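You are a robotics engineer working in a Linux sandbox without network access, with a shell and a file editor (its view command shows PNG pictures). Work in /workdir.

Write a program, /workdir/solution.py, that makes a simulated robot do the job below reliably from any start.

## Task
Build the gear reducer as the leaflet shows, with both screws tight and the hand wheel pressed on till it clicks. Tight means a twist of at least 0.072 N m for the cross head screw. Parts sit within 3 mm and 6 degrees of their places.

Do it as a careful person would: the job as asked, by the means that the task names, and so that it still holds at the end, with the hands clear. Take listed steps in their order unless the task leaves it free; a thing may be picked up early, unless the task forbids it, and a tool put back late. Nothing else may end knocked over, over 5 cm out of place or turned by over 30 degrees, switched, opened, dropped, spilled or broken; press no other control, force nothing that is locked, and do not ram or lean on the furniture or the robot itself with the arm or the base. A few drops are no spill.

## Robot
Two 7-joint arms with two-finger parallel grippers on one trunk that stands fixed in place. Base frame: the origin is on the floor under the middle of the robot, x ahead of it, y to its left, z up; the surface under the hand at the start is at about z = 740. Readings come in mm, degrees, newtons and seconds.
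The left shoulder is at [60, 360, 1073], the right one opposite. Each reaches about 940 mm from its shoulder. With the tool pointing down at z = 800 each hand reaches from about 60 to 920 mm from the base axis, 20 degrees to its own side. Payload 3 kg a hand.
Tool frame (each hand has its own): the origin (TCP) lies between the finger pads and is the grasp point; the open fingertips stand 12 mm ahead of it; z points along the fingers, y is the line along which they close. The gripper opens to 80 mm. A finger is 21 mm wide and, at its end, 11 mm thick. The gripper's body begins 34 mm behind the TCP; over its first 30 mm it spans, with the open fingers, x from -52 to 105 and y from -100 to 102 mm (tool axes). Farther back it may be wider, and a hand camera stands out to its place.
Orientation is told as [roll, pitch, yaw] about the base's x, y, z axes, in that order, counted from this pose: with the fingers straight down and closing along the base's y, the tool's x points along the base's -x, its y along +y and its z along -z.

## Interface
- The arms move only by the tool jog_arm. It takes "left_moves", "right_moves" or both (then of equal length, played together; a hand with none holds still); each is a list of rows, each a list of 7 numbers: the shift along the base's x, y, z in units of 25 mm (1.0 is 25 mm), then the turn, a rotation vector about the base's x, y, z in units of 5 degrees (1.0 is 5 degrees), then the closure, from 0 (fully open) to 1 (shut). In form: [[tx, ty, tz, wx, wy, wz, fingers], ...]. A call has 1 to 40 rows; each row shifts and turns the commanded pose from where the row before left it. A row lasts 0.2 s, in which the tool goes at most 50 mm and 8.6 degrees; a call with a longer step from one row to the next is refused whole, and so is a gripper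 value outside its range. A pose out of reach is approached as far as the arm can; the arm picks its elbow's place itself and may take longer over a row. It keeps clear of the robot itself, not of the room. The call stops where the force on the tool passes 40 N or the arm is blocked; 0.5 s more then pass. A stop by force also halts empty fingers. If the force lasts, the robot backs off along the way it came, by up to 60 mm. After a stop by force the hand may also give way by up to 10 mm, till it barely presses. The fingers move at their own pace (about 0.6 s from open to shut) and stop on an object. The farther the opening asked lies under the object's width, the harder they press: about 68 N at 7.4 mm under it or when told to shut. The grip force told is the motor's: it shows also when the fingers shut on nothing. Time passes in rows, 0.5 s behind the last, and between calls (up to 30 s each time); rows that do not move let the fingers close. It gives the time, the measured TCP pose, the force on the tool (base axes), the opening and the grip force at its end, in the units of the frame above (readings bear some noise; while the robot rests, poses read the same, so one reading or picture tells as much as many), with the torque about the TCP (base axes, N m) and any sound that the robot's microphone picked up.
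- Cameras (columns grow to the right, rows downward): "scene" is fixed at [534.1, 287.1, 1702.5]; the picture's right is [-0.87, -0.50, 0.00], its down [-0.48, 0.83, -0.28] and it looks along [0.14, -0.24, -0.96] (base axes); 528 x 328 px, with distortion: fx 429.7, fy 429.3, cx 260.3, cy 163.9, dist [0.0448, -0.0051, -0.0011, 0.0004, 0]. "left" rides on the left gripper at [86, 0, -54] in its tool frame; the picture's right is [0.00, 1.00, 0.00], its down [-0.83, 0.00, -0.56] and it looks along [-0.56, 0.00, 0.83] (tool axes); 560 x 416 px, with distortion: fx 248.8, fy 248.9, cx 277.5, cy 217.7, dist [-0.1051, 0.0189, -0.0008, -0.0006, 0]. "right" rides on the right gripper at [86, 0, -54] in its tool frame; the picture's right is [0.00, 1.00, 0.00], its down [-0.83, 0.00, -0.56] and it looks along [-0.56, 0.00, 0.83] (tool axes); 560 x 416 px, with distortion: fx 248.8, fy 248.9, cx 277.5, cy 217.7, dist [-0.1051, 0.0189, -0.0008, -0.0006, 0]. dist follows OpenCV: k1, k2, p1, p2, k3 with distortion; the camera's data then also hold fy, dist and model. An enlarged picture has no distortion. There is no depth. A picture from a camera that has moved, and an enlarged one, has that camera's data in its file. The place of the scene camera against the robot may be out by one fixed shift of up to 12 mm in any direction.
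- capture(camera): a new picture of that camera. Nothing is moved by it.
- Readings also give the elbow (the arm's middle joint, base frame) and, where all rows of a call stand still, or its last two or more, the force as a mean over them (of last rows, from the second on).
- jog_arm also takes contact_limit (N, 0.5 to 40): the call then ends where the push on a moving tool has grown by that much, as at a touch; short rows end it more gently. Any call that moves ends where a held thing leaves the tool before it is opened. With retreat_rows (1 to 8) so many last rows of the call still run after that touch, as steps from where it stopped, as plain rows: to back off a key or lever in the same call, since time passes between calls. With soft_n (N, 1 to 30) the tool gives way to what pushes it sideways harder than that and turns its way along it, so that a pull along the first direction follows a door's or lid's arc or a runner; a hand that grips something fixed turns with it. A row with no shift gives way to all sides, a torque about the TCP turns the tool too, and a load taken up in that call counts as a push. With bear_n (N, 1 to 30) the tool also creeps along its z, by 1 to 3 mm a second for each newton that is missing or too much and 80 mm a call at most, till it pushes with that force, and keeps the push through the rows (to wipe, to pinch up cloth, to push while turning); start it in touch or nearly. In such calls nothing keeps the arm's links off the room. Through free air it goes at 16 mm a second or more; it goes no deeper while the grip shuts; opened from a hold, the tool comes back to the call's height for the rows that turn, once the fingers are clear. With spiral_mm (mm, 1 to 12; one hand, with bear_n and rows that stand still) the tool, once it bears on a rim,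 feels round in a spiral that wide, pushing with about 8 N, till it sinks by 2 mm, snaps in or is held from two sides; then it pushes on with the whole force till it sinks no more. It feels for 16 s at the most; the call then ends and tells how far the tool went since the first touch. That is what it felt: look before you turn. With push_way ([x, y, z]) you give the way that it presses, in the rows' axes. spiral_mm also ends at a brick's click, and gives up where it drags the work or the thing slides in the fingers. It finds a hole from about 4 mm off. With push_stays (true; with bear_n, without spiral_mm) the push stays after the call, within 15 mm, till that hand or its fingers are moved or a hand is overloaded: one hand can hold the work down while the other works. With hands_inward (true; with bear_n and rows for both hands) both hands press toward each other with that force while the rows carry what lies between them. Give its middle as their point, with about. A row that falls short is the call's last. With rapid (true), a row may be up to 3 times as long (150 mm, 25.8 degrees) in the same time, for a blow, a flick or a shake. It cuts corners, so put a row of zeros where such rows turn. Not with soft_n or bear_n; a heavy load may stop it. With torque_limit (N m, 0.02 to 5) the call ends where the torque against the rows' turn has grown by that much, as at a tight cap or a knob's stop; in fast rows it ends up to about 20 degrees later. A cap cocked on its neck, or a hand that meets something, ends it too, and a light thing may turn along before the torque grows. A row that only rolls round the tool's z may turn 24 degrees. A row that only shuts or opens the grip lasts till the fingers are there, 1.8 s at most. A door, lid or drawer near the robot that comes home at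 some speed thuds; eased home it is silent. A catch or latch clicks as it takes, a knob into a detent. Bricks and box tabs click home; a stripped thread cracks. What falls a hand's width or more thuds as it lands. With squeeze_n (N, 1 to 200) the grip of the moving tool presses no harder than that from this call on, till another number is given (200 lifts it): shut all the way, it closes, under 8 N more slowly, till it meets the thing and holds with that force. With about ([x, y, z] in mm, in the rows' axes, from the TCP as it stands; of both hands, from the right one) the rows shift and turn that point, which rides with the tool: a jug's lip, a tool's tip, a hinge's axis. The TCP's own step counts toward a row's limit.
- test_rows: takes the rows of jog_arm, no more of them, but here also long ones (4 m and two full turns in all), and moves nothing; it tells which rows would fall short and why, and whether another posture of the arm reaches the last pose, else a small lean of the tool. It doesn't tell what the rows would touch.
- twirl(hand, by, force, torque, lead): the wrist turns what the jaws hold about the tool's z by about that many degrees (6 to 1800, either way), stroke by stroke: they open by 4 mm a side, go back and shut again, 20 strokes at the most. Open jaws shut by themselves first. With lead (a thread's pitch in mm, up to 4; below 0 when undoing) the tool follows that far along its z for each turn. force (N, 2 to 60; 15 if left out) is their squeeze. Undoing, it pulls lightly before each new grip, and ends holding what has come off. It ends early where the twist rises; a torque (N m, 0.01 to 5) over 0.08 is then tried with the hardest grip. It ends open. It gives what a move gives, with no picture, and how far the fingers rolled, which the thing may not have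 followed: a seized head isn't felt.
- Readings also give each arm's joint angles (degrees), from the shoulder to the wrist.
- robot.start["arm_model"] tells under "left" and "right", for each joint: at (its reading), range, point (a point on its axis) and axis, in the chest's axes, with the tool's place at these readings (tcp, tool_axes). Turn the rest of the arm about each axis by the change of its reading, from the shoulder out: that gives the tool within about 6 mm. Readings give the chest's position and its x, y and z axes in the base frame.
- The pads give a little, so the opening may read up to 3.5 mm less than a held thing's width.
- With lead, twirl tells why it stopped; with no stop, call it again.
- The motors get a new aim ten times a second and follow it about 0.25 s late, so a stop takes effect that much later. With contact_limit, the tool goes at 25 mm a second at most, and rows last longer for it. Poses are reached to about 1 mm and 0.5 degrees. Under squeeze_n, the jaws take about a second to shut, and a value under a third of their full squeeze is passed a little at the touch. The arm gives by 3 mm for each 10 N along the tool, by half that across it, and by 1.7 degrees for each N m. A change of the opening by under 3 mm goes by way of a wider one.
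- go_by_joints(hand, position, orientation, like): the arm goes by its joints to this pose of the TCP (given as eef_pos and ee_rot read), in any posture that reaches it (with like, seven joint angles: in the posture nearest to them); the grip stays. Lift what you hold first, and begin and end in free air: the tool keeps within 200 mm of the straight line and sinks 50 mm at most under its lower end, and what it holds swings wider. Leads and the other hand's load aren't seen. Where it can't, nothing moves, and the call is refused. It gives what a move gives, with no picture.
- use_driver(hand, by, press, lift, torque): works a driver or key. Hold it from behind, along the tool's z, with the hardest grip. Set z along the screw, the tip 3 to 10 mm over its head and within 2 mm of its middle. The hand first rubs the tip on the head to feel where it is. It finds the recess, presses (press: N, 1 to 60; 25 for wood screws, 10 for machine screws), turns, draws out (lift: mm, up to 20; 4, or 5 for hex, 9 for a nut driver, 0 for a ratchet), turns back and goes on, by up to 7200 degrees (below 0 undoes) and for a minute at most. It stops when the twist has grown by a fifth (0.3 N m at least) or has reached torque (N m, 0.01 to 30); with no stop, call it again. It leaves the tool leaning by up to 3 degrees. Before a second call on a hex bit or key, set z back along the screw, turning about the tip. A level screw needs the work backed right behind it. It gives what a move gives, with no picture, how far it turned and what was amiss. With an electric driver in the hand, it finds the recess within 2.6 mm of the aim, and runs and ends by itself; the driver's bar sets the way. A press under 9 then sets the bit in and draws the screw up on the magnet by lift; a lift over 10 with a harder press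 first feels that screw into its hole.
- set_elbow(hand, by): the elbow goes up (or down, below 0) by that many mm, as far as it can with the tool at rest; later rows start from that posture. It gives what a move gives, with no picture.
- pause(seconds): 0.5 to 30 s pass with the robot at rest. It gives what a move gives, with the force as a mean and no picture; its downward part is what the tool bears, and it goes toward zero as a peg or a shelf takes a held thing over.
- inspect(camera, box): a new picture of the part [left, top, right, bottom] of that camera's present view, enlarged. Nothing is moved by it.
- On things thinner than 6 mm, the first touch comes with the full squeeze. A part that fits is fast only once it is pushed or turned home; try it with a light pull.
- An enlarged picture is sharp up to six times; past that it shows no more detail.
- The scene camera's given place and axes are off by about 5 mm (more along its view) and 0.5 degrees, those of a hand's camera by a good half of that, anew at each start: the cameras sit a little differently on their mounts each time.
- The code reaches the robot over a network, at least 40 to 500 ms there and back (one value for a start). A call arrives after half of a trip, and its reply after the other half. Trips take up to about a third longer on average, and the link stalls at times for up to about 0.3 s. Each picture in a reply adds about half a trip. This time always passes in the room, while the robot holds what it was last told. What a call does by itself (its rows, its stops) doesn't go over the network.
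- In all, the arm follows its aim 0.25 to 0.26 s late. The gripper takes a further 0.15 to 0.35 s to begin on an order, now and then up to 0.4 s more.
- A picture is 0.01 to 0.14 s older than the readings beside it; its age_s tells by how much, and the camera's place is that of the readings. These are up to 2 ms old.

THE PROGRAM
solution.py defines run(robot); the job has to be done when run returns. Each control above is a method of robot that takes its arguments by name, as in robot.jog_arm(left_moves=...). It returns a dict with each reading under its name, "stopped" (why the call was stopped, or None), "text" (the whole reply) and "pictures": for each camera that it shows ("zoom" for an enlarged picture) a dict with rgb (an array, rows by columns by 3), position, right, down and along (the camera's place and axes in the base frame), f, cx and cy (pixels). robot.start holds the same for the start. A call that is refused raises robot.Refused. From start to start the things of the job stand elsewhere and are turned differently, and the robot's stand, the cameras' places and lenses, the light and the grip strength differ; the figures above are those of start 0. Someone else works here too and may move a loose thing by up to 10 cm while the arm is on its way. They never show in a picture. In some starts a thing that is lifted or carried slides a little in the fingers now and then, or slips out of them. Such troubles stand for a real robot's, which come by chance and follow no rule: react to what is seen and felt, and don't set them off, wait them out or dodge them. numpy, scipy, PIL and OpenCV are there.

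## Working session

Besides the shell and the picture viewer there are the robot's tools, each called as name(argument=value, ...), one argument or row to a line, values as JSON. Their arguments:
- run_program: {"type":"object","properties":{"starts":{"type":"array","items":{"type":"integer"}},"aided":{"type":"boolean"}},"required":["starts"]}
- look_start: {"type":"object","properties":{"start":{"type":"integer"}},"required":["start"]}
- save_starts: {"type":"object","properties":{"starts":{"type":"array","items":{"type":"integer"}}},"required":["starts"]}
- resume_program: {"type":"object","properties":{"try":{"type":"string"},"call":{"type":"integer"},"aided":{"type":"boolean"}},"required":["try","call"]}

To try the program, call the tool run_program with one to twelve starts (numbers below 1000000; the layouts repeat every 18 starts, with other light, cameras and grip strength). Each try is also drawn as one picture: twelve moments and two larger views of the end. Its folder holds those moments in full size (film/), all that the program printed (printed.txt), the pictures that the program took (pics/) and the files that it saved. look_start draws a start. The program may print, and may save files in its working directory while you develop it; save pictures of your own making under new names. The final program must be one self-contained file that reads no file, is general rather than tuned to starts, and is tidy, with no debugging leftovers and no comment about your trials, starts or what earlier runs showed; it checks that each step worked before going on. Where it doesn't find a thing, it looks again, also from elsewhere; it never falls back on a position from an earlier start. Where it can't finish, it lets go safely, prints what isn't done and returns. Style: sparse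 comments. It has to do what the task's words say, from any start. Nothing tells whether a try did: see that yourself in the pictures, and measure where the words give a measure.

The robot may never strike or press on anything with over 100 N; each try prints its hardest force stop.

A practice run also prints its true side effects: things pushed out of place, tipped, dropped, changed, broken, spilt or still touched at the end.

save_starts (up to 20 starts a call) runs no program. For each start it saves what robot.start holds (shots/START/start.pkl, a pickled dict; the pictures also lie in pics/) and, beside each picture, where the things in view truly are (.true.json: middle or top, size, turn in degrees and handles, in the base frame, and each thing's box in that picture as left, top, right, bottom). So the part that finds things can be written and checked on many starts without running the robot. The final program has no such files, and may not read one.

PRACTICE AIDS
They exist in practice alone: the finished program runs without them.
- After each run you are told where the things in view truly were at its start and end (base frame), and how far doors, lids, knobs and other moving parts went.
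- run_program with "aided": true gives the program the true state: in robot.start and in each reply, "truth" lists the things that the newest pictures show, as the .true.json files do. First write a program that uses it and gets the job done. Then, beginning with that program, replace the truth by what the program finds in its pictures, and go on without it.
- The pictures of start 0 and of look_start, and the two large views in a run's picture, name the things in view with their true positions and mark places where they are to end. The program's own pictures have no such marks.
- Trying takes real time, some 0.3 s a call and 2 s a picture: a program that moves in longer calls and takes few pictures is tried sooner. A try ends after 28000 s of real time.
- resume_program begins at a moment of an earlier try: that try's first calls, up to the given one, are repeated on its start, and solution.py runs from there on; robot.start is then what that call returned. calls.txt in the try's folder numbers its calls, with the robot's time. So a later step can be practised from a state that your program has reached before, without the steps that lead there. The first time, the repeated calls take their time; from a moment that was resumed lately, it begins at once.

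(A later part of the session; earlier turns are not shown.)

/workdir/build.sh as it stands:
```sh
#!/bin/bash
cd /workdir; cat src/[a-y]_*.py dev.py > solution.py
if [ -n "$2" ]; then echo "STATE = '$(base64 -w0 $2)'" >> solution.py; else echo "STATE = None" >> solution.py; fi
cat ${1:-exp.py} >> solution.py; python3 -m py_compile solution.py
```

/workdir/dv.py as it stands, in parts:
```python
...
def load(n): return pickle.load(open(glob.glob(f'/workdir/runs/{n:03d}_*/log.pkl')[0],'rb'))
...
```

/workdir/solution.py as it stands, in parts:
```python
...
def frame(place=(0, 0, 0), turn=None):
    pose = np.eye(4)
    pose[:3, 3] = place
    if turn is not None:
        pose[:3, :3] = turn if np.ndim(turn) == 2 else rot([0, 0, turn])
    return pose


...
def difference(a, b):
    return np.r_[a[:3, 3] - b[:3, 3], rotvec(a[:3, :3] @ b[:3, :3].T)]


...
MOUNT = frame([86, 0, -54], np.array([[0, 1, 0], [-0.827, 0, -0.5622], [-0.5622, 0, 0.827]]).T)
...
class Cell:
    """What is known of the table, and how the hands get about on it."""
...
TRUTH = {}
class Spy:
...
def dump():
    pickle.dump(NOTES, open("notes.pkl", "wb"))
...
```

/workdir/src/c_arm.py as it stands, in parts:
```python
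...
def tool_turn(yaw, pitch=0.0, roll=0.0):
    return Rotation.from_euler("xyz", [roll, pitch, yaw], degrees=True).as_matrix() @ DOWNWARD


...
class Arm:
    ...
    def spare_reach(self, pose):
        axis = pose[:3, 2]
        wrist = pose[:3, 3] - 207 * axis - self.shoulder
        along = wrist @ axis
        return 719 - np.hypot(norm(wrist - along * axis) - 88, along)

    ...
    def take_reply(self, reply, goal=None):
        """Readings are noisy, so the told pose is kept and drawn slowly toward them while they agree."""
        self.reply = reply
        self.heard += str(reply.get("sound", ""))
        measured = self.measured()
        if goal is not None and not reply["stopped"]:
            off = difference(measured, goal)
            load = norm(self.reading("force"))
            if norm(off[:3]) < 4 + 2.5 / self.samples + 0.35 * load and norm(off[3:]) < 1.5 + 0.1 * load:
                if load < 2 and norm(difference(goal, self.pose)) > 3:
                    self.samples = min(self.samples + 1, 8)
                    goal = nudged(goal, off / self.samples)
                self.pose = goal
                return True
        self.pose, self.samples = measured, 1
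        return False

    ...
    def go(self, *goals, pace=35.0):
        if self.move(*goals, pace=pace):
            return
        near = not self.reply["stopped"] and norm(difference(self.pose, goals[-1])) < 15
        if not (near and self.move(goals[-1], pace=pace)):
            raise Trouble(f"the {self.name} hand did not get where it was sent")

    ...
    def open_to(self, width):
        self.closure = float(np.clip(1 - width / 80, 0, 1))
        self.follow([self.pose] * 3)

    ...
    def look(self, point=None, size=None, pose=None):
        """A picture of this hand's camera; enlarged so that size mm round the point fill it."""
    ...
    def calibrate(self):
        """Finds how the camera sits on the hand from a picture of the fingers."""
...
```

```bash
cd /workdir && cat src/d_cell.py dev.py exp_head.py
```

```text
# ---------------------------------------------------------------- the work place

def raised(pose, height):
    return shifted(pose, height * UP)


def held_box(kind, hold):
    points = carry(inv(hold), kind.cloud)
    return np.array([[points.min(0), points.max(0)]])


class Cell:
    """What is known of the table, and how the hands get about on it."""

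    def __init__(self, robot):
        self.robot = robot
        self.arms = [Arm(robot, "left"), Arm(robot, "right")]
        self.parts = []
        self.table = TABLE
        self.base = None

    def every(self, kind):
        return [part for part in self.parts if part.kind is kind]

    def others(self, point, radius, without=()):
        return [part for part in self.parts if part not in without and part.local is not None
                and norm((part.middle - point)[:2]) < radius + part.kind.radius]

    def cloud(self, point, radius, without=()):
        clouds = [carry(part.pose, part.kind.cloud) for part in self.others(point, radius, without)]
        cloud = np.concatenate([np.zeros((0, 3)), *clouds])
        return cloud[np.hypot(*(cloud - point)[:, :2].T) < radius]

    def scene(self, arm, point, without=()):
        near = [(part.kind.shape, part.pose) for part in self.others(point, 60, without)]
        return [(Hand(arm.opening), arm.pose), *near]

    def park(self, arm):
        goal = frame([430, 450 * arm.side, 960], tool_turn(0))
        if norm(difference(goal, arm.pose)[:3]) > 20:
            self.fly(arm, goal)

    def travel(self, arm, goal, load=None, without=()):
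        self.park(self.arms[self.arms[0] is arm])
        self.fly(arm, goal, load, without)

    def fly(self, arm, goal, load=None, without=()):
        """Up, across at the lowest height that clears everything, and down."""
        boxes = hand_boxes(max(arm.opening, 80 * (1 - arm.closure)))
        boxes = boxes if load is None else np.concatenate([boxes, load])
        start = arm.pose
        cloud = self.cloud((start[:3, 3] + goal[:3, 3]) / 2, norm(difference(goal, start)[:2]) / 2 + 130, without)
        far = norm(difference(goal, start)[:2]) > 25 or norm(difference(goal, start)[3:]) > 20
        for height in min(start[2, 3], goal[2, 3]) + np.arange(0, 200, 12):
            ends = [raised(pose, max(0, height - pose[2, 3])) for pose in (start, goal)]
            path = arm.line(*ends, pace=12, ease=False)
            if all(clearance(pose, boxes, cloud) > 12 and lowest(pose, boxes) > self.table + 42 * far for pose in path):
                break
        stops = [start, *ends, goal]
        arm.go(*[b for a, b in zip(stops, stops[1:]) if norm(difference(a, b)) > 0.01])

    def pose_cost(self, arm, tool, opening, cloud, target):
        """How awkward a pose of the hand is: for reach, for room round the hand and for the camera's view."""
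        if not (arm.reaches(tool) and arm.reaches(raised(tool, 70))):
            return np.inf
        boxes = hand_boxes(opening)
        gap = clearance(tool, boxes, cloud)
        if gap < 1.5 or lowest(tool, boxes) < self.table + 0.9:
            return np.inf
        eye = carry(raised(tool, 20), MOUNT[:3, 3])
        way = (eye - target) / norm(eye - target)
        along = (cloud - target) @ way
        sight = np.linalg.norm(cloud - target - along[:, None] * way, axis=1)[along > 14].min(initial=15.0)
        return (20 / min(gap, 15) + (15 - sight) / 4 + max(0, 20 - arm.spare_reach(tool)) / 5
                + max(0, abs(arm.twist(tool) + 45) - 100) / 30)

    def holds(self, part):
        """Ways to hold the part, as (tool pose in the part's frame, how far the tool leans from its axis)."""
        kind = part.kind
        for pitch in (0, 8, -8, 16, -16, 24, -24, 32, 40):
            for spin in kind.flats or range(0, 360, 10):
                turn = tool_turn(spin, pitch)
                yield frame(kind.grip - kind.ahead * turn[:, 2], turn), spin, pitch

    def plan(self, part, seat, turns, arms=None):
        """The best (arm, hold, turn about the seat's axis) for taking the part to the seat."""
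        kind = part.kind
        here, there = (self.cloud(pose[:3, 3], 130, [part]) for pose in (part.pose, seat))
        best, fits = (np.inf,), {}
        for arm in arms or self.arms:
            known = {}
            for hold, spin, pitch in self.holds(part):
                if pitch not in fits:
                    fits[pitch] = clearance(hold, hand_boxes(kind.width + 3), kind.cloud) > 0.5
                if not fits[pitch]:
                    continue
                tool = part.pose @ hold
                cost = abs(pitch) / 3 + abs(arm.twist(tool) - arm.twist(arm.pose)) / 200
                if cost < best[0]:
                    cost += self.pose_cost(arm, tool, kind.width + 14, here, part.middle)
                for turn in turns if cost < best[0] else ():
                    key = (round(spin + turn) % 360, pitch)
                    goal = seat @ frame(turn=turn) @ hold
                    if key not in known:
                        known[key] = self.pose_cost(arm, goal, kind.width + 6, there, carry(seat, kind.middle))
                    total = cost + known[key] + abs(arm.twist(goal) - arm.twist(tool)) / 200
                    if total < best[0]:
                        best = (total, arm, hold, turn)
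        if len(best) == 1:
            raise Trouble(f"there is no way to take the {kind.name} to its place")
        return best[1:]

    def locate(self, arm, part, radius=10.0, view=None, turns=None):
        """Looks at a part that stands about where it is believed to, and corrects its pose."""
        kind = part.kind
        view = view or arm.look(part.middle, min(kind.size, 150) + radius)
        scene = self.scene(arm, part.middle, [part])
        if turns is None:
            turns = [0] if kind.period in (0, 360) else np.arange(0, kind.period, 3.0 if kind.period > 60 else 6.0)
        score, pose = search(view, kind.shape, [part.pose @ frame(turn=turn) for turn in turns], radius, scene)[0]
        found = fit([view], kind.shape, pose, [5, 5, 0.3, 0.2, 0.2, 4], scene, 1.5, kind.middle)
        note("locate", kind.name, score, found.support, difference(found.pose, part.pose), view=view, items=[(kind.shape, found.pose)], scene=scene)
        if found.support > 0.5:
            part.pose = found.pose
        return found.support > 0.5

    def in_hand(self, arm, part, hold):
        """Looks how the part sits in the fingers; gives the hold as it truly is, or None."""
        kind = part.kind
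        pose = inv(hold)
        view = arm.look(carry(pose, kind.middle), min(kind.size, 110) + 8, np.eye(4))
        scene = [(Hand(arm.opening), np.eye(4))]
        score, guess = search(view, kind.shape, [pose], 6, scene, level=False)[0]
        found = fit([view], kind.shape, guess, [1.5, 0.5, 1.5, 3, 4, 3], scene, 1.5, kind.grip, expect=pose)
        note("in hand", kind.name, score, found.support, difference(found.pose @ frame(kind.grip), pose @ frame(kind.grip)), found.spread, view=view, items=[(kind.shape, found.pose)], scene=scene)
        return inv(found.pose) if found.support > 0.5 else None

    def pick(self, part, seat, turns):
        kind = part.kind
        arm, hold, turn = self.plan(part, seat, turns)
        arm.closure = 1 - (kind.width + 14) / 80
        self.travel(arm, raised(part.pose @ hold, 45))
        if not self.locate(arm, part):
            raise Trouble(f"the {kind.name} is not where it was")
        arm, hold, turn = self.plan(part, seat, turns, [arm])
        tool = part.pose @ hold
        note("pick", kind.name, arm.name, turn, split_turn(tool), arm.spare_reach(tool))
        self.travel(arm, raised(tool, 45))
        arm.go(raised(tool, 16), pace=20)
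        if not arm.move(tool, pace=5, contact_limit=6):
            raise Trouble(f"the hand met something on its way to the {kind.name}")
        arm.shut(40)
        note("gripped", arm.opening, arm.reading("grasp_force"), arm.reading("force"))
        arm.go(raised(arm.pose, 22), pace=10)
        return arm, hold, turn


# ---- dev hooks
import pickle, time, os
np.set_printoptions(precision=2, suppress=True, linewidth=200)
NOTES = []
CLOCK = [0.0]
def note(*args, view=None, items=(), scene=()):
    txt = " ".join(f"{a:.2f}" if isinstance(a, (float, np.floating)) else str(a) for a in args)
    tag = ""
    if view is not None:
        tag = f"n{len(NOTES):03d}"
        NOTES.append(dict(txt=txt, rgb=view.rgb, f=view.f, centre=view.centre, pose=view.pose, poses=[p for _, p in items]))
        im = view.rgb.copy()
        for shape, pose in items:
            p, _ = outline(view, shape, pose, scene)
            for u, v in view.project(carry(pose, p)):
                cv2.circle(im, (int(round(u * 16)), int(round(v * 16))), 9, (255, 0, 255), -1, cv2.LINE_AA, 4)
        cv2.putText(im, txt[:60], (3, 405), 0, 0.45, (255, 255, 0), 1)
        cv2.imwrite(f"{tag}.jpg", im[:, :, ::-1])
    print(f"[{CLOCK[0]:.0f}s #{CALLS[0]}] {tag} {txt}")
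CALLS = [0]
TRUTH = {}
class Spy:
    def __init__(self, robot):
        self._r = robot; self.start = robot.start; self.Refused = robot.Refused
    def __getattr__(self, name):
        f = getattr(self._r, name)
        def call(**k):
            r = f(**k); CALLS[0] += 1
            CLOCK[0] = r.get("time", CLOCK[0])
            if "truth" in r: TRUTH["now"] = r["truth"]
            if name not in ("inspect", "capture"):
                extra = [l for l in r["text"].split("\n") if not l.startswith(("time", "left_", "right_", "chest", "left joints", "right joints"))]
                if extra: print(f"   <{name} #{CALLS[0]}>", " | ".join(extra)[:400])
            return r
        return call
def truth(name):
    return [(t["centre"], t["yaw"], t["tilt"]) for t in TRUTH.get("now", []) if t["name"] == name]
def dump():
    pickle.dump(NOTES, open("notes.pkl", "wb"))
NAMES = {"reducer base": BASE, "flanged bush": BUSH, "input shaft": INPUT_SHAFT, "short shaft": SHORT_SHAFT, "pinion gear": PINION,
         "double gear": DOUBLE_GEAR, "gear spacer": SPACER, "output gear": OUTPUT_GEAR, "bearing bridge": BRIDGE, "hand wheel": WHEEL}
def from_truth(cell):
    for t in cell.robot.start["truth"]:
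        if t["name"] in NAMES:
            cell.parts.append(Part(NAMES[t["name"]], frame([*t["centre"][:2], t["foot_top_z"][0]], t["yaw"])))
    cell.base = cell.every(BASE)[0]
    h = cell.every(INPUT_SHAFT)[0].pose @ frame([86, 0, -4])
    cell.parts += [Part(HOLDER, h), Part(REST, cell.every(BRIDGE)[0].pose @ frame([0, 0, -14]))]
    cell.parts += [Part(SCREW, h @ frame([x, 0, 9])) for x in (43, 86)]

KINDS = {k.name: k for k in (BASE, HOLDER, REST, BUSH, INPUT_SHAFT, SHORT_SHAFT, SPACER, DOUBLE_GEAR, PINION, OUTPUT_GEAR, BRIDGE, SCREW, WHEEL)}
def checkpoint(cell, label):
    st = dict(call=CALLS[0], table=cell.table,
              parts=[(p.kind.name, p.local, p.host is not None) for p in cell.parts],
              arms=[(a.pose, a.samples, a.closure, a.mount, {**a.lens, "rgb": a.lens["rgb"].shape}) for a in cell.arms])
    pickle.dump(st, open(f"cp_{label}.pkl", "wb")); print("== checkpoint", label, "call", CALLS[0])
def restore(robot, cls=None):
    import base64
    st = pickle.loads(base64.b64decode(STATE)); spy = Spy(robot); CALLS[0] = st["call"]
    spy.start = dict(spy.pause(seconds=0.5)); spy.start["pictures"] = {n: {**a[4], "rgb": np.zeros(a[4]["rgb"], "u1")} for n, a in zip(("left", "right"), st["arms"])}
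    cell = (cls or Cell)(spy); cell.table = st["table"]
    cell.parts = [Part(KINDS[n], l) for n, l, h in st["parts"]]
    cell.base = cell.every(BASE)[0]
    for p, (n, l, h) in zip(cell.parts, st["parts"]):
        p.host = cell.base if h else None
    for arm, a in zip(cell.arms, st["arms"]):
        arm.pose, arm.samples, arm.closure, arm.mount = a[:4]
    return cell
def show_truth(cell, *names):
    b = [t for t in TRUTH.get("now", []) if t["name"] == "reducer base"]
    for t in TRUTH.get("now", []):
        if t["name"] in names and (not b or norm(np.subtract(t["centre"], b[0]["centre"])[:2]) < 100):
            print("      truth", t["name"], t["centre"], "foot/top", t["foot_top_z"], "yaw", t["yaw"], "tilt", t["tilt"])

def assembly(cell):
    return Group([(BASE.shape, np.eye(4)), *[(p.kind.shape, p.local) for p in cell.parts if p.host]])

def sight(cell, arm, target, held=None):
    base = cell.base
    view = arm.look(target, 100)
    shape = assembly(cell)
    scene = [(Hand(arm.opening), arm.pose)] + ([held] if held else [])
    s, pose = search(view, shape, [base.pose], 6, scene)[0]
    f = fit([view], shape, pose, [3, 3, 1, 0.3, 0.3, 1], scene, 1.5)
    note("base", s, f.support, difference(f.pose, base.pose), f.spread, view=view, items=[(shape, f.pose)], scene=scene)
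    assert f.support > 0.45
    spot = carry(inv(base.pose), target)
    level = frame(turn=yaw_of(f.pose))
    base.pose = shifted(level, carry(f.pose, spot) - carry(level, spot))

def gauge(cell, arm, part, held=None, span=6):
    kind = part.kind
    view = arm.look(part.middle, kind.size + 6)
    scene = cell.scene(arm, part.middle, [part]) + ([held] if held else [])
    score, pose = search(view, kind.shape, [part.pose @ frame(turn=t) for t in (np.arange(-span, span + 1, 1.5) if kind.period else [0])], 2.5, scene)[0]
    f = fit([view], kind.shape, pose, [2, 2, 1, 0.5, 0.5, 4], scene, 1.0, kind.middle)
    d = difference(f.pose, part.pose)
    note("gauge", kind.name, score, f.support, d, "yaw", yaw_of(f.pose), f.spread, view=view, items=[(kind.shape, f.pose)], scene=scene)
    if kind.period:
        part.local = part.local @ frame(turn=d[5])


def state(arm, goal, label):
    note(label, "off", difference(arm.measured(), goal), "force", arm.reading("force"), arm.reading("torque"))
    return difference(arm.measured(), goal)[2]

def sink(arm, goal, force=5, rows=8):
    for push in (force, 2 * force):
        for k in range(5):
            arm.bear(push, rows)
            short = state(arm, goal, f"bear {push}")
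            if short < 1.5 or arm.reading("force")[2] > 0.6 * push:
                break
        if short < 3:
            break
    return short

def put(cell, part, local, turns, entry, mate=None, view=True, short_by=0):
    base = cell.base
    arm, hold, turn = cell.pick(part, base.pose @ local, turns)
    local = local @ frame(turn=turn)
    part.local = None
    for attempt in range(4):
        aside = frame([0, 50 * (part.kind is BRIDGE), 0])
        cell.travel(arm, raised(base.pose @ aside @ local @ hold, entry + 10), held_box(part.kind, hold))
        hold = cell.in_hand(arm, part, hold)
        held = (part.kind.shape, arm.pose @ inv(hold))
        sight(cell, arm, (base.pose @ local)[:3, 3] + min(entry, 20) * UP, held)
        goal = base.pose @ local @ hold
        if mate:
            gauge(cell, arm, mate[0], held)
        if part.kind is BRIDGE: arm.go(raised(goal, entry + 10), pace=15)
        arm.go(raised(goal, entry + 1.5), pace=4)
        if mate:
            gear, count, phase, own_count, own_phase = mate
            way = np.degrees(np.arctan2(*(local[:2, 3] - gear.local[:2, 3])[::-1]))
            u = (way - yaw_of(gear.local)) * count / 360 - phase + (way + 180 - yaw_of(local)) * own_count / 360 - own_phase
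            swing = wrap(u - 0.5, 1) * 360 / own_count
            ok = arm.move(raised(goal, 15), pace=4, contact_limit=8, soft_n=1); state(arm, goal, f"hex {ok} swing {swing:.1f}")
            local = local @ frame(turn=swing); goal = base.pose @ local @ hold
            arm.go(raised(goal, 12), pace=4)
        short = sink(arm, goal, 5, 10 if mate else 8 + entry // 3)
        if short < 3 + short_by:
            break
        arm.go(raised(arm.pose, 8), pace=4)
    else:
        raise Trouble("stuck")
    if part.kind is WHEEL:
        for push in (15, 20, 25, 30):
            arm.bear(push, 8); state(arm, goal, f"press {push}"); print({k: v for k, v in arm.reply.items() if not k.startswith(("left", "right", "text", "truth", "pict", "chest"))})
        cell.in_hand(arm, part, hold)
    arm.open_to(part.kind.width + 6)
    arm.go(raised(arm.pose, 45), pace=15)
    part.host, part.local = base, local
    note("placed yaw", yaw_of(base.pose @ local))
    gauge(cell, arm, part)
    show_truth(cell, "reducer base", *[n for n, k in NAMES.items() if k is part.kind])
NAMES["cross head screw"] = SCREW
```

```bash
cd /workdir && cat exp.py; cat dv.py; cat sheet.py; ls runs runs/022_start9 | head -60; cat shots/0/pics/*left.true.json | head -c 3000
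```

```text
def assembly(cell):
    return Group([(BASE.shape, np.eye(4)), *[(p.kind.shape, p.local) for p in cell.parts if p.host]])

def sight(cell, arm, target, held=None):
    base = cell.base
    view = arm.look(target, 100)
    shape = assembly(cell)
    scene = [(Hand(arm.opening), arm.pose)] + ([held] if held else [])
    s, pose = search(view, shape, [base.pose], 6, scene)[0]
    f = fit([view], shape, pose, [3, 3, 1, 0.3, 0.3, 1], scene, 1.5)
    note("base", s, f.support, difference(f.pose, base.pose), f.spread, view=view, items=[(shape, f.pose)], scene=scene)
    assert f.support > 0.45
    spot = carry(inv(base.pose), target)
    level = frame(turn=yaw_of(f.pose))
    base.pose = shifted(level, carry(f.pose, spot) - carry(level, spot))

def gauge(cell, arm, part, held=None, span=6):
    kind = part.kind
    view = arm.look(part.middle, kind.size + 6)
    scene = cell.scene(arm, part.middle, [part]) + ([held] if held else [])
    score, pose = search(view, kind.shape, [part.pose @ frame(turn=t) for t in (np.arange(-span, span + 1, 1.5) if kind.period else [0])], 2.5, scene)[0]
    f = fit([view], kind.shape, pose, [2, 2, 1, 0.5, 0.5, 4], scene, 1.0, kind.middle)
    d = difference(f.pose, part.pose)
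    note("gauge", kind.name, score, f.support, d, "yaw", yaw_of(f.pose), f.spread, view=view, items=[(kind.shape, f.pose)], scene=scene)
    if kind.period:
        part.local = part.local @ frame(turn=d[5])


def state(arm, goal, label):
    note(label, "off", difference(arm.measured(), goal), "force", arm.reading("force"), arm.reading("torque"))
    return difference(arm.measured(), goal)[2]

def sink(arm, goal, force=5, rows=8):
    for push in (force, 2 * force):
        for k in range(5):
            arm.bear(push, rows)
            short = state(arm, goal, f"bear {push}")
            if short < 1.5 or arm.reading("force")[2] > 0.6 * push:
                break
        if short < 3:
            break
    return short

def put(cell, part, local, turns, entry, mate=None, view=True, short_by=0):
    base = cell.base
    arm, hold, turn = cell.pick(part, base.pose @ local, turns)
    local = local @ frame(turn=turn)
    part.local = None
    for attempt in range(4):
        aside = frame([0, 50 * (part.kind is BRIDGE), 0])
        cell.travel(arm, raised(base.pose @ aside @ local @ hold, entry + 10), held_box(part.kind, hold))
        hold = cell.in_hand(arm, part, hold)
        held = (part.kind.shape, arm.pose @ inv(hold))
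        sight(cell, arm, (base.pose @ local)[:3, 3] + min(entry, 20) * UP, held)
        goal = base.pose @ local @ hold
        if mate:
            gauge(cell, arm, mate[0], held)
        if part.kind is BRIDGE: arm.go(raised(goal, entry + 10), pace=15)
        arm.go(raised(goal, entry + 1.5), pace=4)
        if mate:
            gear, count, phase, own_count, own_phase = mate
            way = np.degrees(np.arctan2(*(local[:2, 3] - gear.local[:2, 3])[::-1]))
            u = (way - yaw_of(gear.local)) * count / 360 - phase + (way + 180 - yaw_of(local)) * own_count / 360 - own_phase
            swing = wrap(u - 0.5, 1) * 360 / own_count
            ok = arm.move(raised(goal, 15), pace=4, contact_limit=8, soft_n=1); state(arm, goal, f"hex {ok} swing {swing:.1f}")
            local = local @ frame(turn=swing); goal = base.pose @ local @ hold
            arm.go(raised(goal, 12), pace=4)
        short = sink(arm, goal, 5, 10 if mate else 8 + entry // 3)
        if short < 3 + short_by:
            break
        arm.go(raised(arm.pose, 8), pace=4)
    else:
        raise Trouble("stuck")
    if part.kind is WHEEL:
        for push in (15, 20, 25, 30):
            arm.bear(push, 8); state(arm, goal, f"press {push}"); print({k: v for k, v in arm.reply.items() if not k.startswith(("left", "right", "text", "truth", "pict", "chest"))})
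        cell.in_hand(arm, part, hold)
    arm.open_to(part.kind.width + 6)
    arm.go(raised(arm.pose, 45), pace=15)
    part.host, part.local = base, local
    note("placed yaw", yaw_of(base.pose @ local))
    gauge(cell, arm, part)
    show_truth(cell, "reducer base", *[n for n, k in NAMES.items() if k is part.kind])
NAMES["cross head screw"] = SCREW


def tq(cell, arm, n=8):
    return np.mean([cell.robot.pause(seconds=0.5)[arm.name + "_torque"] for _ in range(n)], 0)

def yaws(cell, arm, part):
    arm.look(part.middle, 150)
    return [(t["name"][:6], t["yaw"], t["centre"]) for t in TRUTH["now"] if t["name"] in ("reducer base", "cross head screw") and t["centre"][2] > 760]

def run(robot):
    cell = Cell(Spy(robot)); from_truth(cell)
    try:
        arm = cell.arms[0]
        arm.open_to(48); note("calib", arm.calibrate(), difference(arm.mount, MOUNT))
        bridge = cell.every(BRIDGE)[0]
        free = range(0, 360, 10)
        put(cell, bridge, frame([0, 0, POST_TOP]), [0], 2)
        x, part = POSTS[0], cell.every(SCREW)[0]
        put(cell, part, frame([x, 0, POST_TOP + 0.5]), free, 7)
        print("=====")
        tool = cell.base.pose @ frame([x, 0, POST_TOP + 8 + 12 + 3.5], tool_turn(0))
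        arm.closure = 1 - 17 / 80
        cell.travel(arm, raised(tool, 30))
        sight(cell, arm, part.middle)
        tool = cell.base.pose @ frame([x, 0, POST_TOP + 8 + 12 + 3.5], tool_turn(0))
        tool = frame(tool[:3, 3], tool_turn(arm.bearing(tool) + 85))
        arm.go(raised(tool, 10), pace=10); arm.go(tool, pace=3)
        for k in range(5):
            arm.shut(25); top = arm.pose
            n = 12 if k < 4 else 8
            ok = arm.follow([frame(top[:3, 3] - UP * 0.05 * j, rot([0, 0, -23 * j]) @ top[:3, :3]) for j in range(1, n + 1)], torque_limit=0.06)
            note("stroke", ok, difference(arm.measured(), tool), arm.reading("joint angles")[6], arm.opening, arm.reading("force"), arm.reading("torque"), yaws(cell, arm, part))
            if k < 4:
                arm.open_to(17); low = arm.pose
                arm.follow([frame(low[:3, 3], rot([0, 0, 23 * j]) @ low[:3, :3]) for j in range(1, 13)])
        arm.open_to(17)
        low = arm.pose; arm.follow([frame(low[:3, 3], rot([0, 0, 23 * j]) @ low[:3, :3]) for j in range(1, 7)])
        r = cell.robot.twirl(hand=arm.name, by=360, force=20, lead=0.8); arm.take_reply(r)
        note("twirled", difference(arm.measured(), tool), arm.reading("joint angles")[6], yaws(cell, arm, part))
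        note("zero", tq(cell, arm))
        arm.shut(200)
        for k in range(14):
            arm.follow([nudged(arm.pose, np.r_[0, 0, 0, 0, 0, -4.0])])
            note("step", k, round(split_turn(arm.measured())[0], 1), arm.opening, tq(cell, arm, 5), arm.reading("force"), yaws(cell, arm, part))
        arm.open_to(17); note("zero", tq(cell, arm), yaws(cell, arm, part))
    finally:
        dump()
# offline helpers
import numpy as np, cv2, pickle, glob
from scipy.spatial.transform import Rotation as Rot
np.set_printoptions(precision=2,suppress=True,linewidth=180)
def last(k=-1): return sorted(glob.glob('/workdir/runs/*'))[k]
def load(n): return pickle.load(open(glob.glob(f'/workdir/runs/{n:03d}_*/log.pkl')[0],'rb'))
def backp(pic,u,v,z):
    d=pic['right']*(u-pic['cx'])/pic['f']+pic['down']*(v-pic['cy'])/pic['f']+pic['along']
    return pic['position']+d*(z-pic['position'][2])/d[2]
def ortho(pic,c,yaw,z,w,h,s):
    X,Y=np.meshgrid(np.arange(-w/2,w/2,1/s),-np.arange(-h/2,h/2,1/s))
    a=np.radians(yaw)
    P=np.stack([c[0]+X*np.cos(a)-Y*np.sin(a),c[1]+X*np.sin(a)+Y*np.cos(a),0*X+z],-1)-pic['position']
    u=P@pic['right']/(P@pic['along'])*pic['f']+pic['cx'];v=P@pic['down']/(P@pic['along'])*pic['f']+pic['cy']
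    return cv2.remap(pic['rgb'],u.astype('f4'),v.astype('f4'),cv2.INTER_CUBIC)
def save(f,im): cv2.imwrite('/workdir/pics/'+f,np.ascontiguousarray(im[:,:,::-1]))
def grid(ims,n):
    h=max(i.shape[0] for i in ims); w=max(i.shape[1] for i in ims)
    g=np.zeros(((len(ims)+n-1)//n*h,n*w,3),np.uint8)
    for k,i in enumerate(ims):
        r,c=divmod(k,n); g[r*h:r*h+i.shape[0],c*w:c*w+i.shape[1]]=i
    return g
def overlay(view,items,scene=(),k=2,col=(255,0,0)):
    import sys
    from a_geom import outline, carry
    im=cv2.resize(view.rgb,None,fx=k,fy=k,interpolation=cv2.INTER_CUBIC)
    for shape,pose in items:
        p,_=outline(view,shape,pose,scene)
        for u,v in (view.project(carry(pose,p))+0.5)*k-0.5:
            cv2.circle(im,(int(round(u*16)),int(round(v*16))),12,col,-1,cv2.LINE_AA,4)
    return im
import sys; sys.path.insert(0,'/workdir/src')
def dimfit(views,make,dims,poses,slack,scene=(),iters=4,win=0.5,shared=None):
    """fit free dims (dict) and one pose per view"""
    from a_geom import fit,across,nearest_edges,carry,nudged,unhidden,inv
    from scipy.optimize import least_squares
    keys=list(dims); x0=np.array([dims[k] for k in keys],float)+np.random.rand(len(keys))*1e-2
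    for it in range(iters):
        d=dict(zip(keys,x0)); sh=make(**d); obs=[]
        for v,T in zip(views,poses):
            eye=carry(inv(T),v.eye); P,W=sh.edges(eye); w=carry(T,P)
            keep=v.shows(v.project(w)); keep[keep]=unhidden(w[keep],v.eye,[(sh,T),*scene])
            px,n=across(v,T,P[keep],W[keep]); off,st=nearest_edges(v,px,n,max(2,win*v.scale(T[:3,3])))
            cols=[]
            for i in range(len(keys)):
                e=dict(d); e[keys[i]]+=1e-5; P2,_=make(**e).edges(eye)
                if len(P2)!=len(P): e[keys[i]]-=2e-5; P2,_=make(**e).edges(eye); P2=2*P-P2
                cols.append(((v.project(carry(T,P2[keep]))-px)*n).sum(1)/1e-5)
            Jp=np.stack([((v.project(carry(nudged(T,s),P[keep]))-px)*n).sum(1) for s in np.eye(6)*.01],1)/.01
            obs.append((np.array(cols).T,Jp,off,np.clip(st/0.1,0,1)))
        nk=len(keys); N=nk+6*len(views); rows=[]
        for i,(Jd,Jp,off,w) in enumerate(obs):
            J=np.zeros((len(off),N)); J[:,:nk]=Jd; J[:,nk+6*i:nk+6*i+6]=Jp; rows.append(J)
        J=np.vstack(rows); off=np.concatenate([o[2] for o in obs]); w0=np.concatenate([o[3] for o in obs])
        pr=np.diag(np.r_[np.ones(nk),np.tile(1/np.square(slack),len(views))]); s=np.zeros(N)
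        for _ in range(5):
            w=w0/(1+((off-J@s)/0.7)**2); H=J.T@(J*w[:,None])+pr; s=np.linalg.solve(H,J.T@(w*off))
        x0=x0+s[:nk]; poses=[nudged(T,s[nk+6*i:nk+6*i+6]) for i,T in enumerate(poses)]
    sd=np.sqrt(np.diag(np.linalg.inv(H)))[:nk]
    print({k:(round(float(v),2),round(float(e),2)) for k,v,e in zip(keys,x0,sd)},'med',np.median(np.abs(off-J@s)).round(2))
    return dict(zip(keys,x0)),poses
import sys, cv2, numpy as np
out=sys.argv[1]; ncol=int(sys.argv[2]); sc=float(sys.argv[3]); fs=sys.argv[4:]
ims=[cv2.imread(f) for f in fs]
ims=[cv2.resize(i,None,fx=sc,fy=sc,interpolation=cv2.INTER_CUBIC if sc>1 else cv2.INTER_AREA) for i in ims]
h=max(i.shape[0] for i in ims); w=max(i.shape[1] for i in ims)
nr=(len(ims)+ncol-1)//ncol
g=np.zeros((nr*h,ncol*w,3),np.uint8)
for k,i in enumerate(ims):
    r,c=divmod(k,ncol); g[r*h:r*h+i.shape[0],c*w:c*w+i.shape[1]]=i
    cv2.putText(g,fs[k].split('/')[-1][:-4],(c*w+3,r*h+12),0,0.4,(0,255,255),1)
cv2.imwrite(out,g)
runs:
002_start1
003_start1
004_start1
005_start1
006_start1
007_start11
007_start2
008_start1
009_start0
010_start0
011_start0
012_start0
013_start0
014_start0
015_start0
016_start4
016_start9
017_start0
018_start9
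019_start9
020_start9
021_start9
022_start9

runs/022_start9:
calls.txt
film
film.png
n000.jpg
n001.jpg
n002.jpg
n003.jpg
n004.jpg
n005.jpg
n006.jpg
n007.jpg
n008.jpg
notes.pkl
pics
printed.txt
solution.py
{"time_s": 0.0, "things": [{"name": "reducer base", "centre": [664.0, 53.0, 769.0], "size": [192.0, 60.0, 59.0], "yaw": -68.0, "tilt": 0, "foot_top_z": [740.0, 799.0], "box": [84, 184, 179, 247]}, {"name": "flanged bush", "centre": [776.0, 175.0, 748.0], "size": [20.0, 20.0, 17.0], "yaw": -91.0, "tilt": 0, "foot_top_z": [740.0, 757.0], "box": [194, 254, 205, 264]}, {"name": "input shaft", "centre": [786.0, 423.0, 783.0], "size": [10.0, 12.0, 78.0], "yaw": -89.0, "tilt": 0, "foot_top_z": [744.0, 822.0], "box": [310, 263, 319, 289]}, {"name": "flanged bush", "centre": [699.0, 258.0, 748.0], "size": [20.0, 20.0, 17.0], "yaw": -72.0, "tilt": 0, "foot_top_z": [740.0, 757.0], "box": [229, 225, 239, 236]}, {"name": "short shaft", "centre": [787.0, 380.0, 774.0], "size": [10.0, 12.0, 60.0], "yaw": -89.0, "tilt": 0, "foot_top_z": [744.0, 804.0], "box": [291, 263, 297, 282]}, {"name": "flanged bush", "centre": [722.0, 354.0, 748.0], "size": [20.0, 20.0, 17.0], "yaw": -96.0, "tilt": 0, "foot_top_z": [740.0, 757.0], "box": [277, 234, 286, 245]}, {"name": "short shaft", "centre": [788.0, 337.0, 774.0], "size": [10.0, 12.0, 60.0], "yaw": -89.0, "tilt": 0, "foot_top_z": [744.0, 804.0], "box": [272, 263, 277, 283]}, {"name": "pinion gear", "centre": [630.0, 214.0, 757.0], "size": [32.0, 31.0, 35.0], "yaw": -68.0, "tilt": 0, "foot_top_z": [740.0, 775.0], "box": [199, 190, 217, 212]}, {"name": "double gear", "centre": [627.0, 293.0, 757.0], "size": [56.0, 56.0, 35.0], "yaw": -77.0, "tilt": 0, "foot_top_z": [740.0, 775.0], "box": [234, 182, 265, 212]}, {"name": "gear spacer", "centre": [631.0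, -163.0, 747.0], "size": [19.0, 19.0, 13.0], "yaw": -53.0, "tilt": 0, "foot_top_z": [740.0, 753.0], "box": [22, 195, 36, 207]}, {"name": "output gear", "centre": [597.0, -226.0, 751.0], "size": [56.0, 56.0, 22.0], "yaw": -82.0, "tilt": 0, "foot_top_z": [740.0, 762.0], "box": [-22, 172, 11, 199]}, {"name": "bearing bridge", "centre": [799.0, -17.0, 758.0], "size": [180.0, 26.0, 8.0], "yaw": -67.0, "tilt": 0, "foot_top_z": [754.0, 762.0], "box": [88, 250, 153, 282]}, {"name": "hand wheel", "centre": [732.0, -154.0, 749.0], "size": [30.0, 30.0, 18.0], "yaw": -80.0, "tilt": 0, "foot_top_z": [740.0, 758.0], "box": [47, 233, 65, 247]}, {"name": "bridge rest", "centre": [799.0, -17.0, 747.0], "size": [134.0, 40.0, 14.0], "yaw": -67.0, "tilt": 0, "foot_top_z": [740.0, 754.0], "box": [94, 247, 149, 279]}, {"name": "cross screwdriver", "centre": [786.0, -331.0, 755.0], "size": [204.0, 34.0, 31.0], "yaw": -20.0, "tilt": 0, "foot_top_z": [740.0, 771.0], "handles": [[733.0, -312.0, 755.0]], "box": [-21, 224, 17, 281]}]}
```

View /workdir/start0/pics/000_scene.png

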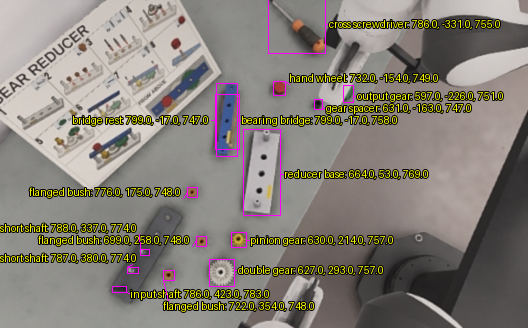

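```bash
cd /workdir && python3 sheet.py pics/s.png 4 0.8 shots/{1,2,5,7,10,12,14,16}/pics/*scene.png && python3 sheet.py pics/s2.png 3 0.9 shots/{1,7,12}/pics/*left.png shots/{1,7,12}/pics/*right.png; ls shots/1/pics; python3 - <<'E'
import pickle,numpy as np
for s in range(18):
    d=pickle.load(open(f'shots/{s}/start.pkl','rb'))
    print(s,d['left_eef_pos'],d['left_ee_rot'],d['right_eef_pos'],d['right_ee_rot'],d['pictures']['scene']['position'], d['chest position'])
E
```

```text
000_left.json
000_left.png
000_left.true.json
000_right.json
000_right.png
000_right.true.json
000_scene.json
000_scene.png
000_scene.true.json
0 [486.9, 345.1, 1085.5] [0.0, -0.1, 0.0] [583.3, -99.1, 1076.3] [0.0, -0.1, 0.1] [ 534.1  287.1 1702.5] [-1.2, 0.3, 1072.9]
1 [482.0, 306.8, 1025.6] [-0.1, 0.0, -0.1] [479.6, -77.0, 1009.2] [0.0, 0.0, 0.0] [ 462.2  210.6 1761.1] [0.4, 0.2, 1073.8]
2 [484.2, 342.8, 1070.5] [0.0, 0.0, 0.0] [497.1, -164.3, 1067.7] [0.1, 0.1, 0.0] [ 541.4   99.2 1707.6] [0.1, 0.8, 1073.0]
3 [447.5, 342.3, 1012.9] [0.0, 0.1, 0.0] [590.3, -151.9, 992.0] [0.0, -0.1, -0.1] [ 432.9  615.2 1485.4] [0.4, -0.1, 1072.5]
4 [548.8, 292.6, 1013.4] [0.0, 0.0, 0.0] [547.2, -88.9, 994.2] [-0.1, 0.1, -0.1] [ 616.6 -146.2 1688.5] [0.8, 0.1, 1073.4]
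5 [561.8, 374.5, 1061.6] [0.0, 0.1, 0.0] [534.8, -146.7, 1009.9] [0.1, 0.0, 0.0] [ 545.2   95.9 1725.3] [0.6, -0.4, 1073.2]
6 [512.9, 297.6, 1027.2] [0.0, 0.0, 0.0] [648.7, -221.8, 1026.0] [0.1, 0.0, 0.0] [ 486.2  124.2 1774.3] [0.9, 0.9, 1072.9]
7 [489.6, 372.9, 1061.8] [0.0, 0.0, 0.0] [566.6, -112.7, 1077.0] [0.0, 0.0, 0.0] [  45.8  619.6 1056.8] [0.5, 0.4, 1074.1]
8 [592.7, 355.9, 1030.4] [0.0, 0.0, 0.0] [624.3, -174.5, 1014.6] [0.0, 0.0, 0.0] [ 282.5  819.3 1064.3] [-0.0, 0.7, 1072.1]
9 [605.2, 295.7, 1002.7] [-0.1, 0.0, 0.0] [545.2, -193.3, 1087.6] [0.1, 0.0, 0.1] [ 541.   -32.7 1692.1] [1.3, 0.3, 1073.6]
10 [485.5, 317.5, 1056.9] [0.0, 0.0, 0.0] [616.5, -197.8, 1001.0] [-0.1, 0.0, 0.0] [ 463.1  334.2 1720.2] [0.5, 0.4, 1073.6]
11 [526.3, 346.5, 1050.9] [0.1, 0.1, 0.0] [595.1, -119.5, 993.1] [0.0, 0.0, 0.0] [ 424.2   51.  1744.7] [-0.6, 0.7, 1073.7]
12 [504.5, 378.8, 987.8] [-0.1, 0.0, 0.0] [548.6, -160.1, 1010.6] [0.0, 0.0, -0.1] [ 579.2  190.1 1743. ] [-0.5, -0.1, 1072.9]
13 [452.5, 259.5, 1054.9] [0.0, 0.0, 0.0] [638.1, -128.0, 1019.7] [0.0, -0.1, 0.0] [ 428.   251.2 1709.9] [0.9, 0.2, 1072.1]
14 [567.4, 297.9, 1073.1] [0.0, 0.0, 0.0] [575.5, -84.7, 1001.1] [0.0, 0.0, 0.1] [ 605.6   10.2 1710.6] [-0.2, 0.9, 1072.3]
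15 [446.9, 357.3, 1042.7] [0.0, 0.0, 0.1] [593.3, -190.6, 994.8] [0.0, 0.0, 0.1] [ 510.8  687.2 1453.6] [-0.6, 0.7, 1072.8]
16 [425.5, 312.5, 999.0] [0.0, 0.1, 0.0] [525.7, -113.3, 1025.2] [0.1, -0.1, 0.0] [ 534.   157.2 1708.1] [0.5, -0.5, 1072.5]
17 [452.4, 333.5, 1076.3] [0.0, 0.1, 0.1] [522.5, -97.3, 1014.4] [0.0, -0.1, 0.0] [ 547.1  100.2 1734.8] [-0.4, 0.2, 1074.1]
```

View /workdir/pics/s.png

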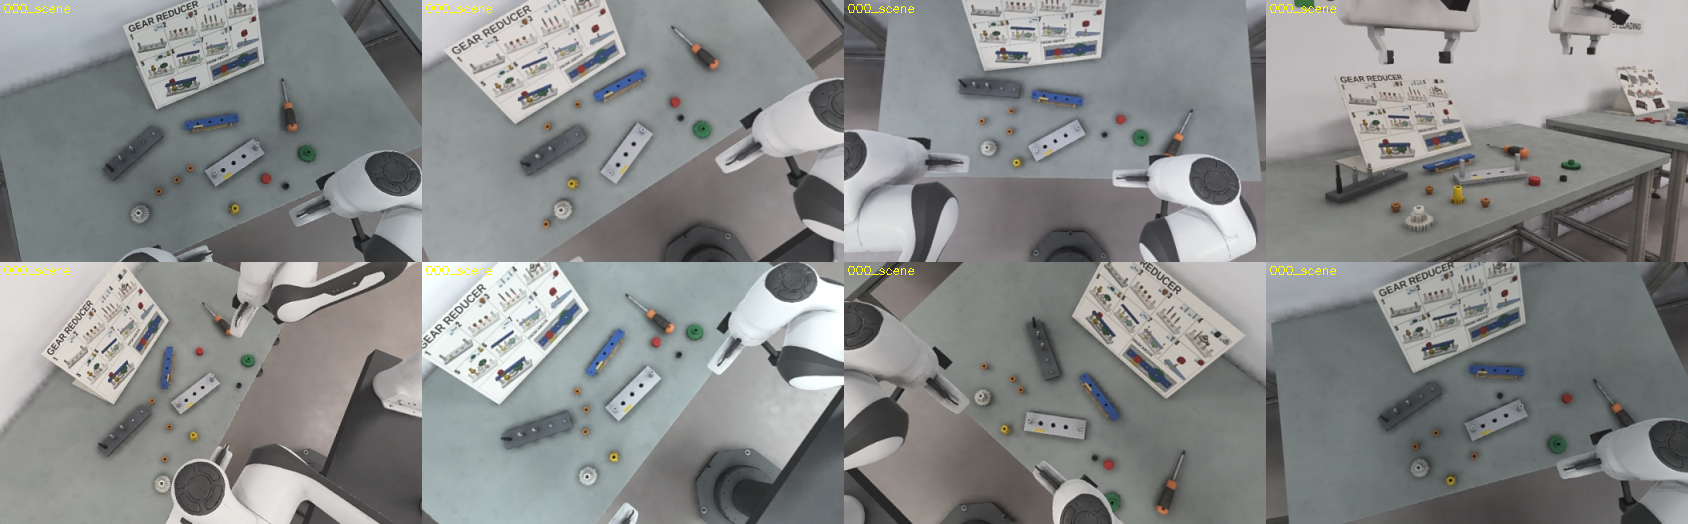

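View /workdir/pics/s2.png

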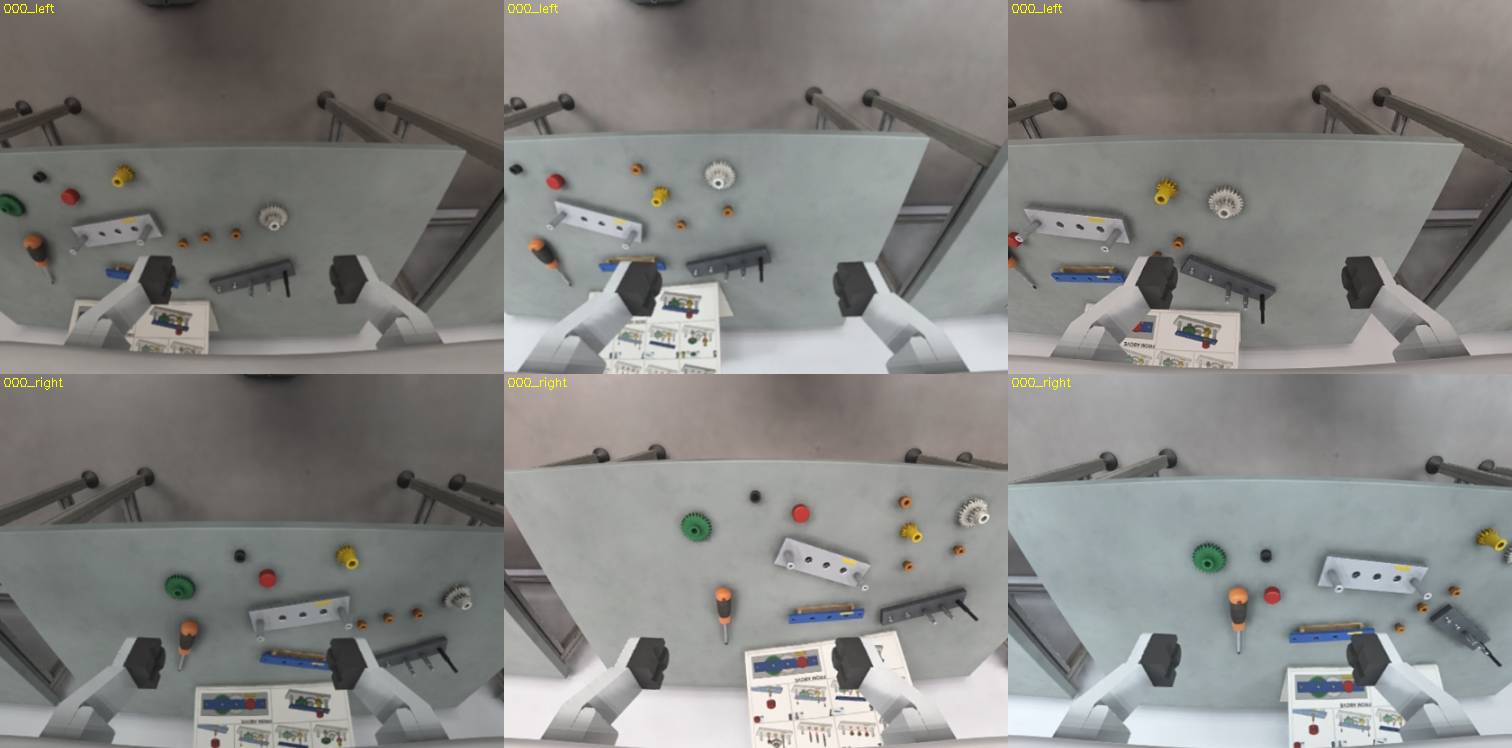

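```bash
cd /workdir && sed -i 's/reply.get("sound", "")/reply.get("heard") or ""/' src/c_arm.py && cat > exp.py <<'E'

def run(robot):
    cell = Cell(Spy(robot))
    out = dict(views=[], truth=list(robot.start["truth"]), calib=[])
    for arm in cell.arms:
        arm.open_to(48); ok = arm.calibrate(); out["calib"].append((ok, arm.mount))
        print(arm.name, ok, difference(arm.mount, MOUNT))
    def shot(arm):
        v = arm.look(); out["views"].append(dict(arm=arm.name, rgb=v.rgb, f=v.f, centre=v.centre, pose=v.pose, tool=arm.pose, opening=arm.opening))
        out["truth"] += TRUTH["now"]
    L, R = cell.arms
    for arm in cell.arms: arm.closure = 0
    for ys, x, pitch in (((270, -130), 690, 4), ((400, 30), 640, 0), ((130, -260), 710, 10)):
        for arm, y in (list(zip(cell.arms, ys)) if ys[0] != 130 else list(zip(cell.arms, ys))[::-1]):
            g = frame([x, y, 1000], tool_turn(0, pitch))
            arm.go(g)
        for arm in cell.arms: shot(arm)
    pickle.dump(out, open("survey.pkl", "wb"))
E
./build.sh && python3 - <<'E'
import sys; sys.path.insert(0,'/workdir')
from solution import *
class R: start=pickle.load(open('/workdir/shots/0/start.pkl','rb'))
c=Cell(R)
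for ys, x, pitch in (((270, -130), 690, 4), ((400, 30), 640, 0), ((130, -260), 710, 10)):
    for arm,y in zip(c.arms,ys):
        g=frame([x,y,1000],tool_turn(0,pitch)); print(arm.name,arm.spare_reach(g),(g@MOUNT)[:3,2],(g@MOUNT)[:3,3])
E
```

```text
left 139.05007656475004 [ 0.5   0.   -0.86] [ 607.98  270.   1059.87]
right 106.51245239477112 [ 0.5   0.   -0.86] [ 607.98 -130.   1059.87]
left 207.74905442668415 [ 0.56  0.   -0.83] [ 554.  400. 1054.]
right 93.5491898120573 [ 0.56  0.   -0.83] [ 554.   30. 1054.]
left 65.95156130625946 [ 0.41  0.   -0.91] [ 634.68  130.   1068.11]
right 95.17742399062081 [ 0.41  0.   -0.91] [ 634.68 -260.   1068.11]
```

```bash
cd /workdir && sed -i 's/((270, -130), 690, 4), ((400, 30), 640, 0), ((130, -260), 710, 10)/((260, -140), 740, 10), ((400, 20), 660, 0), ((120, -290), 680, 4)/' exp.py && ./build.sh && grep -n "740, 10" exp.py
```

```text
13:    for ys, x, pitch in (((260, -140), 740, 10), ((400, 20), 660, 0), ((120, -290), 680, 4)):
```

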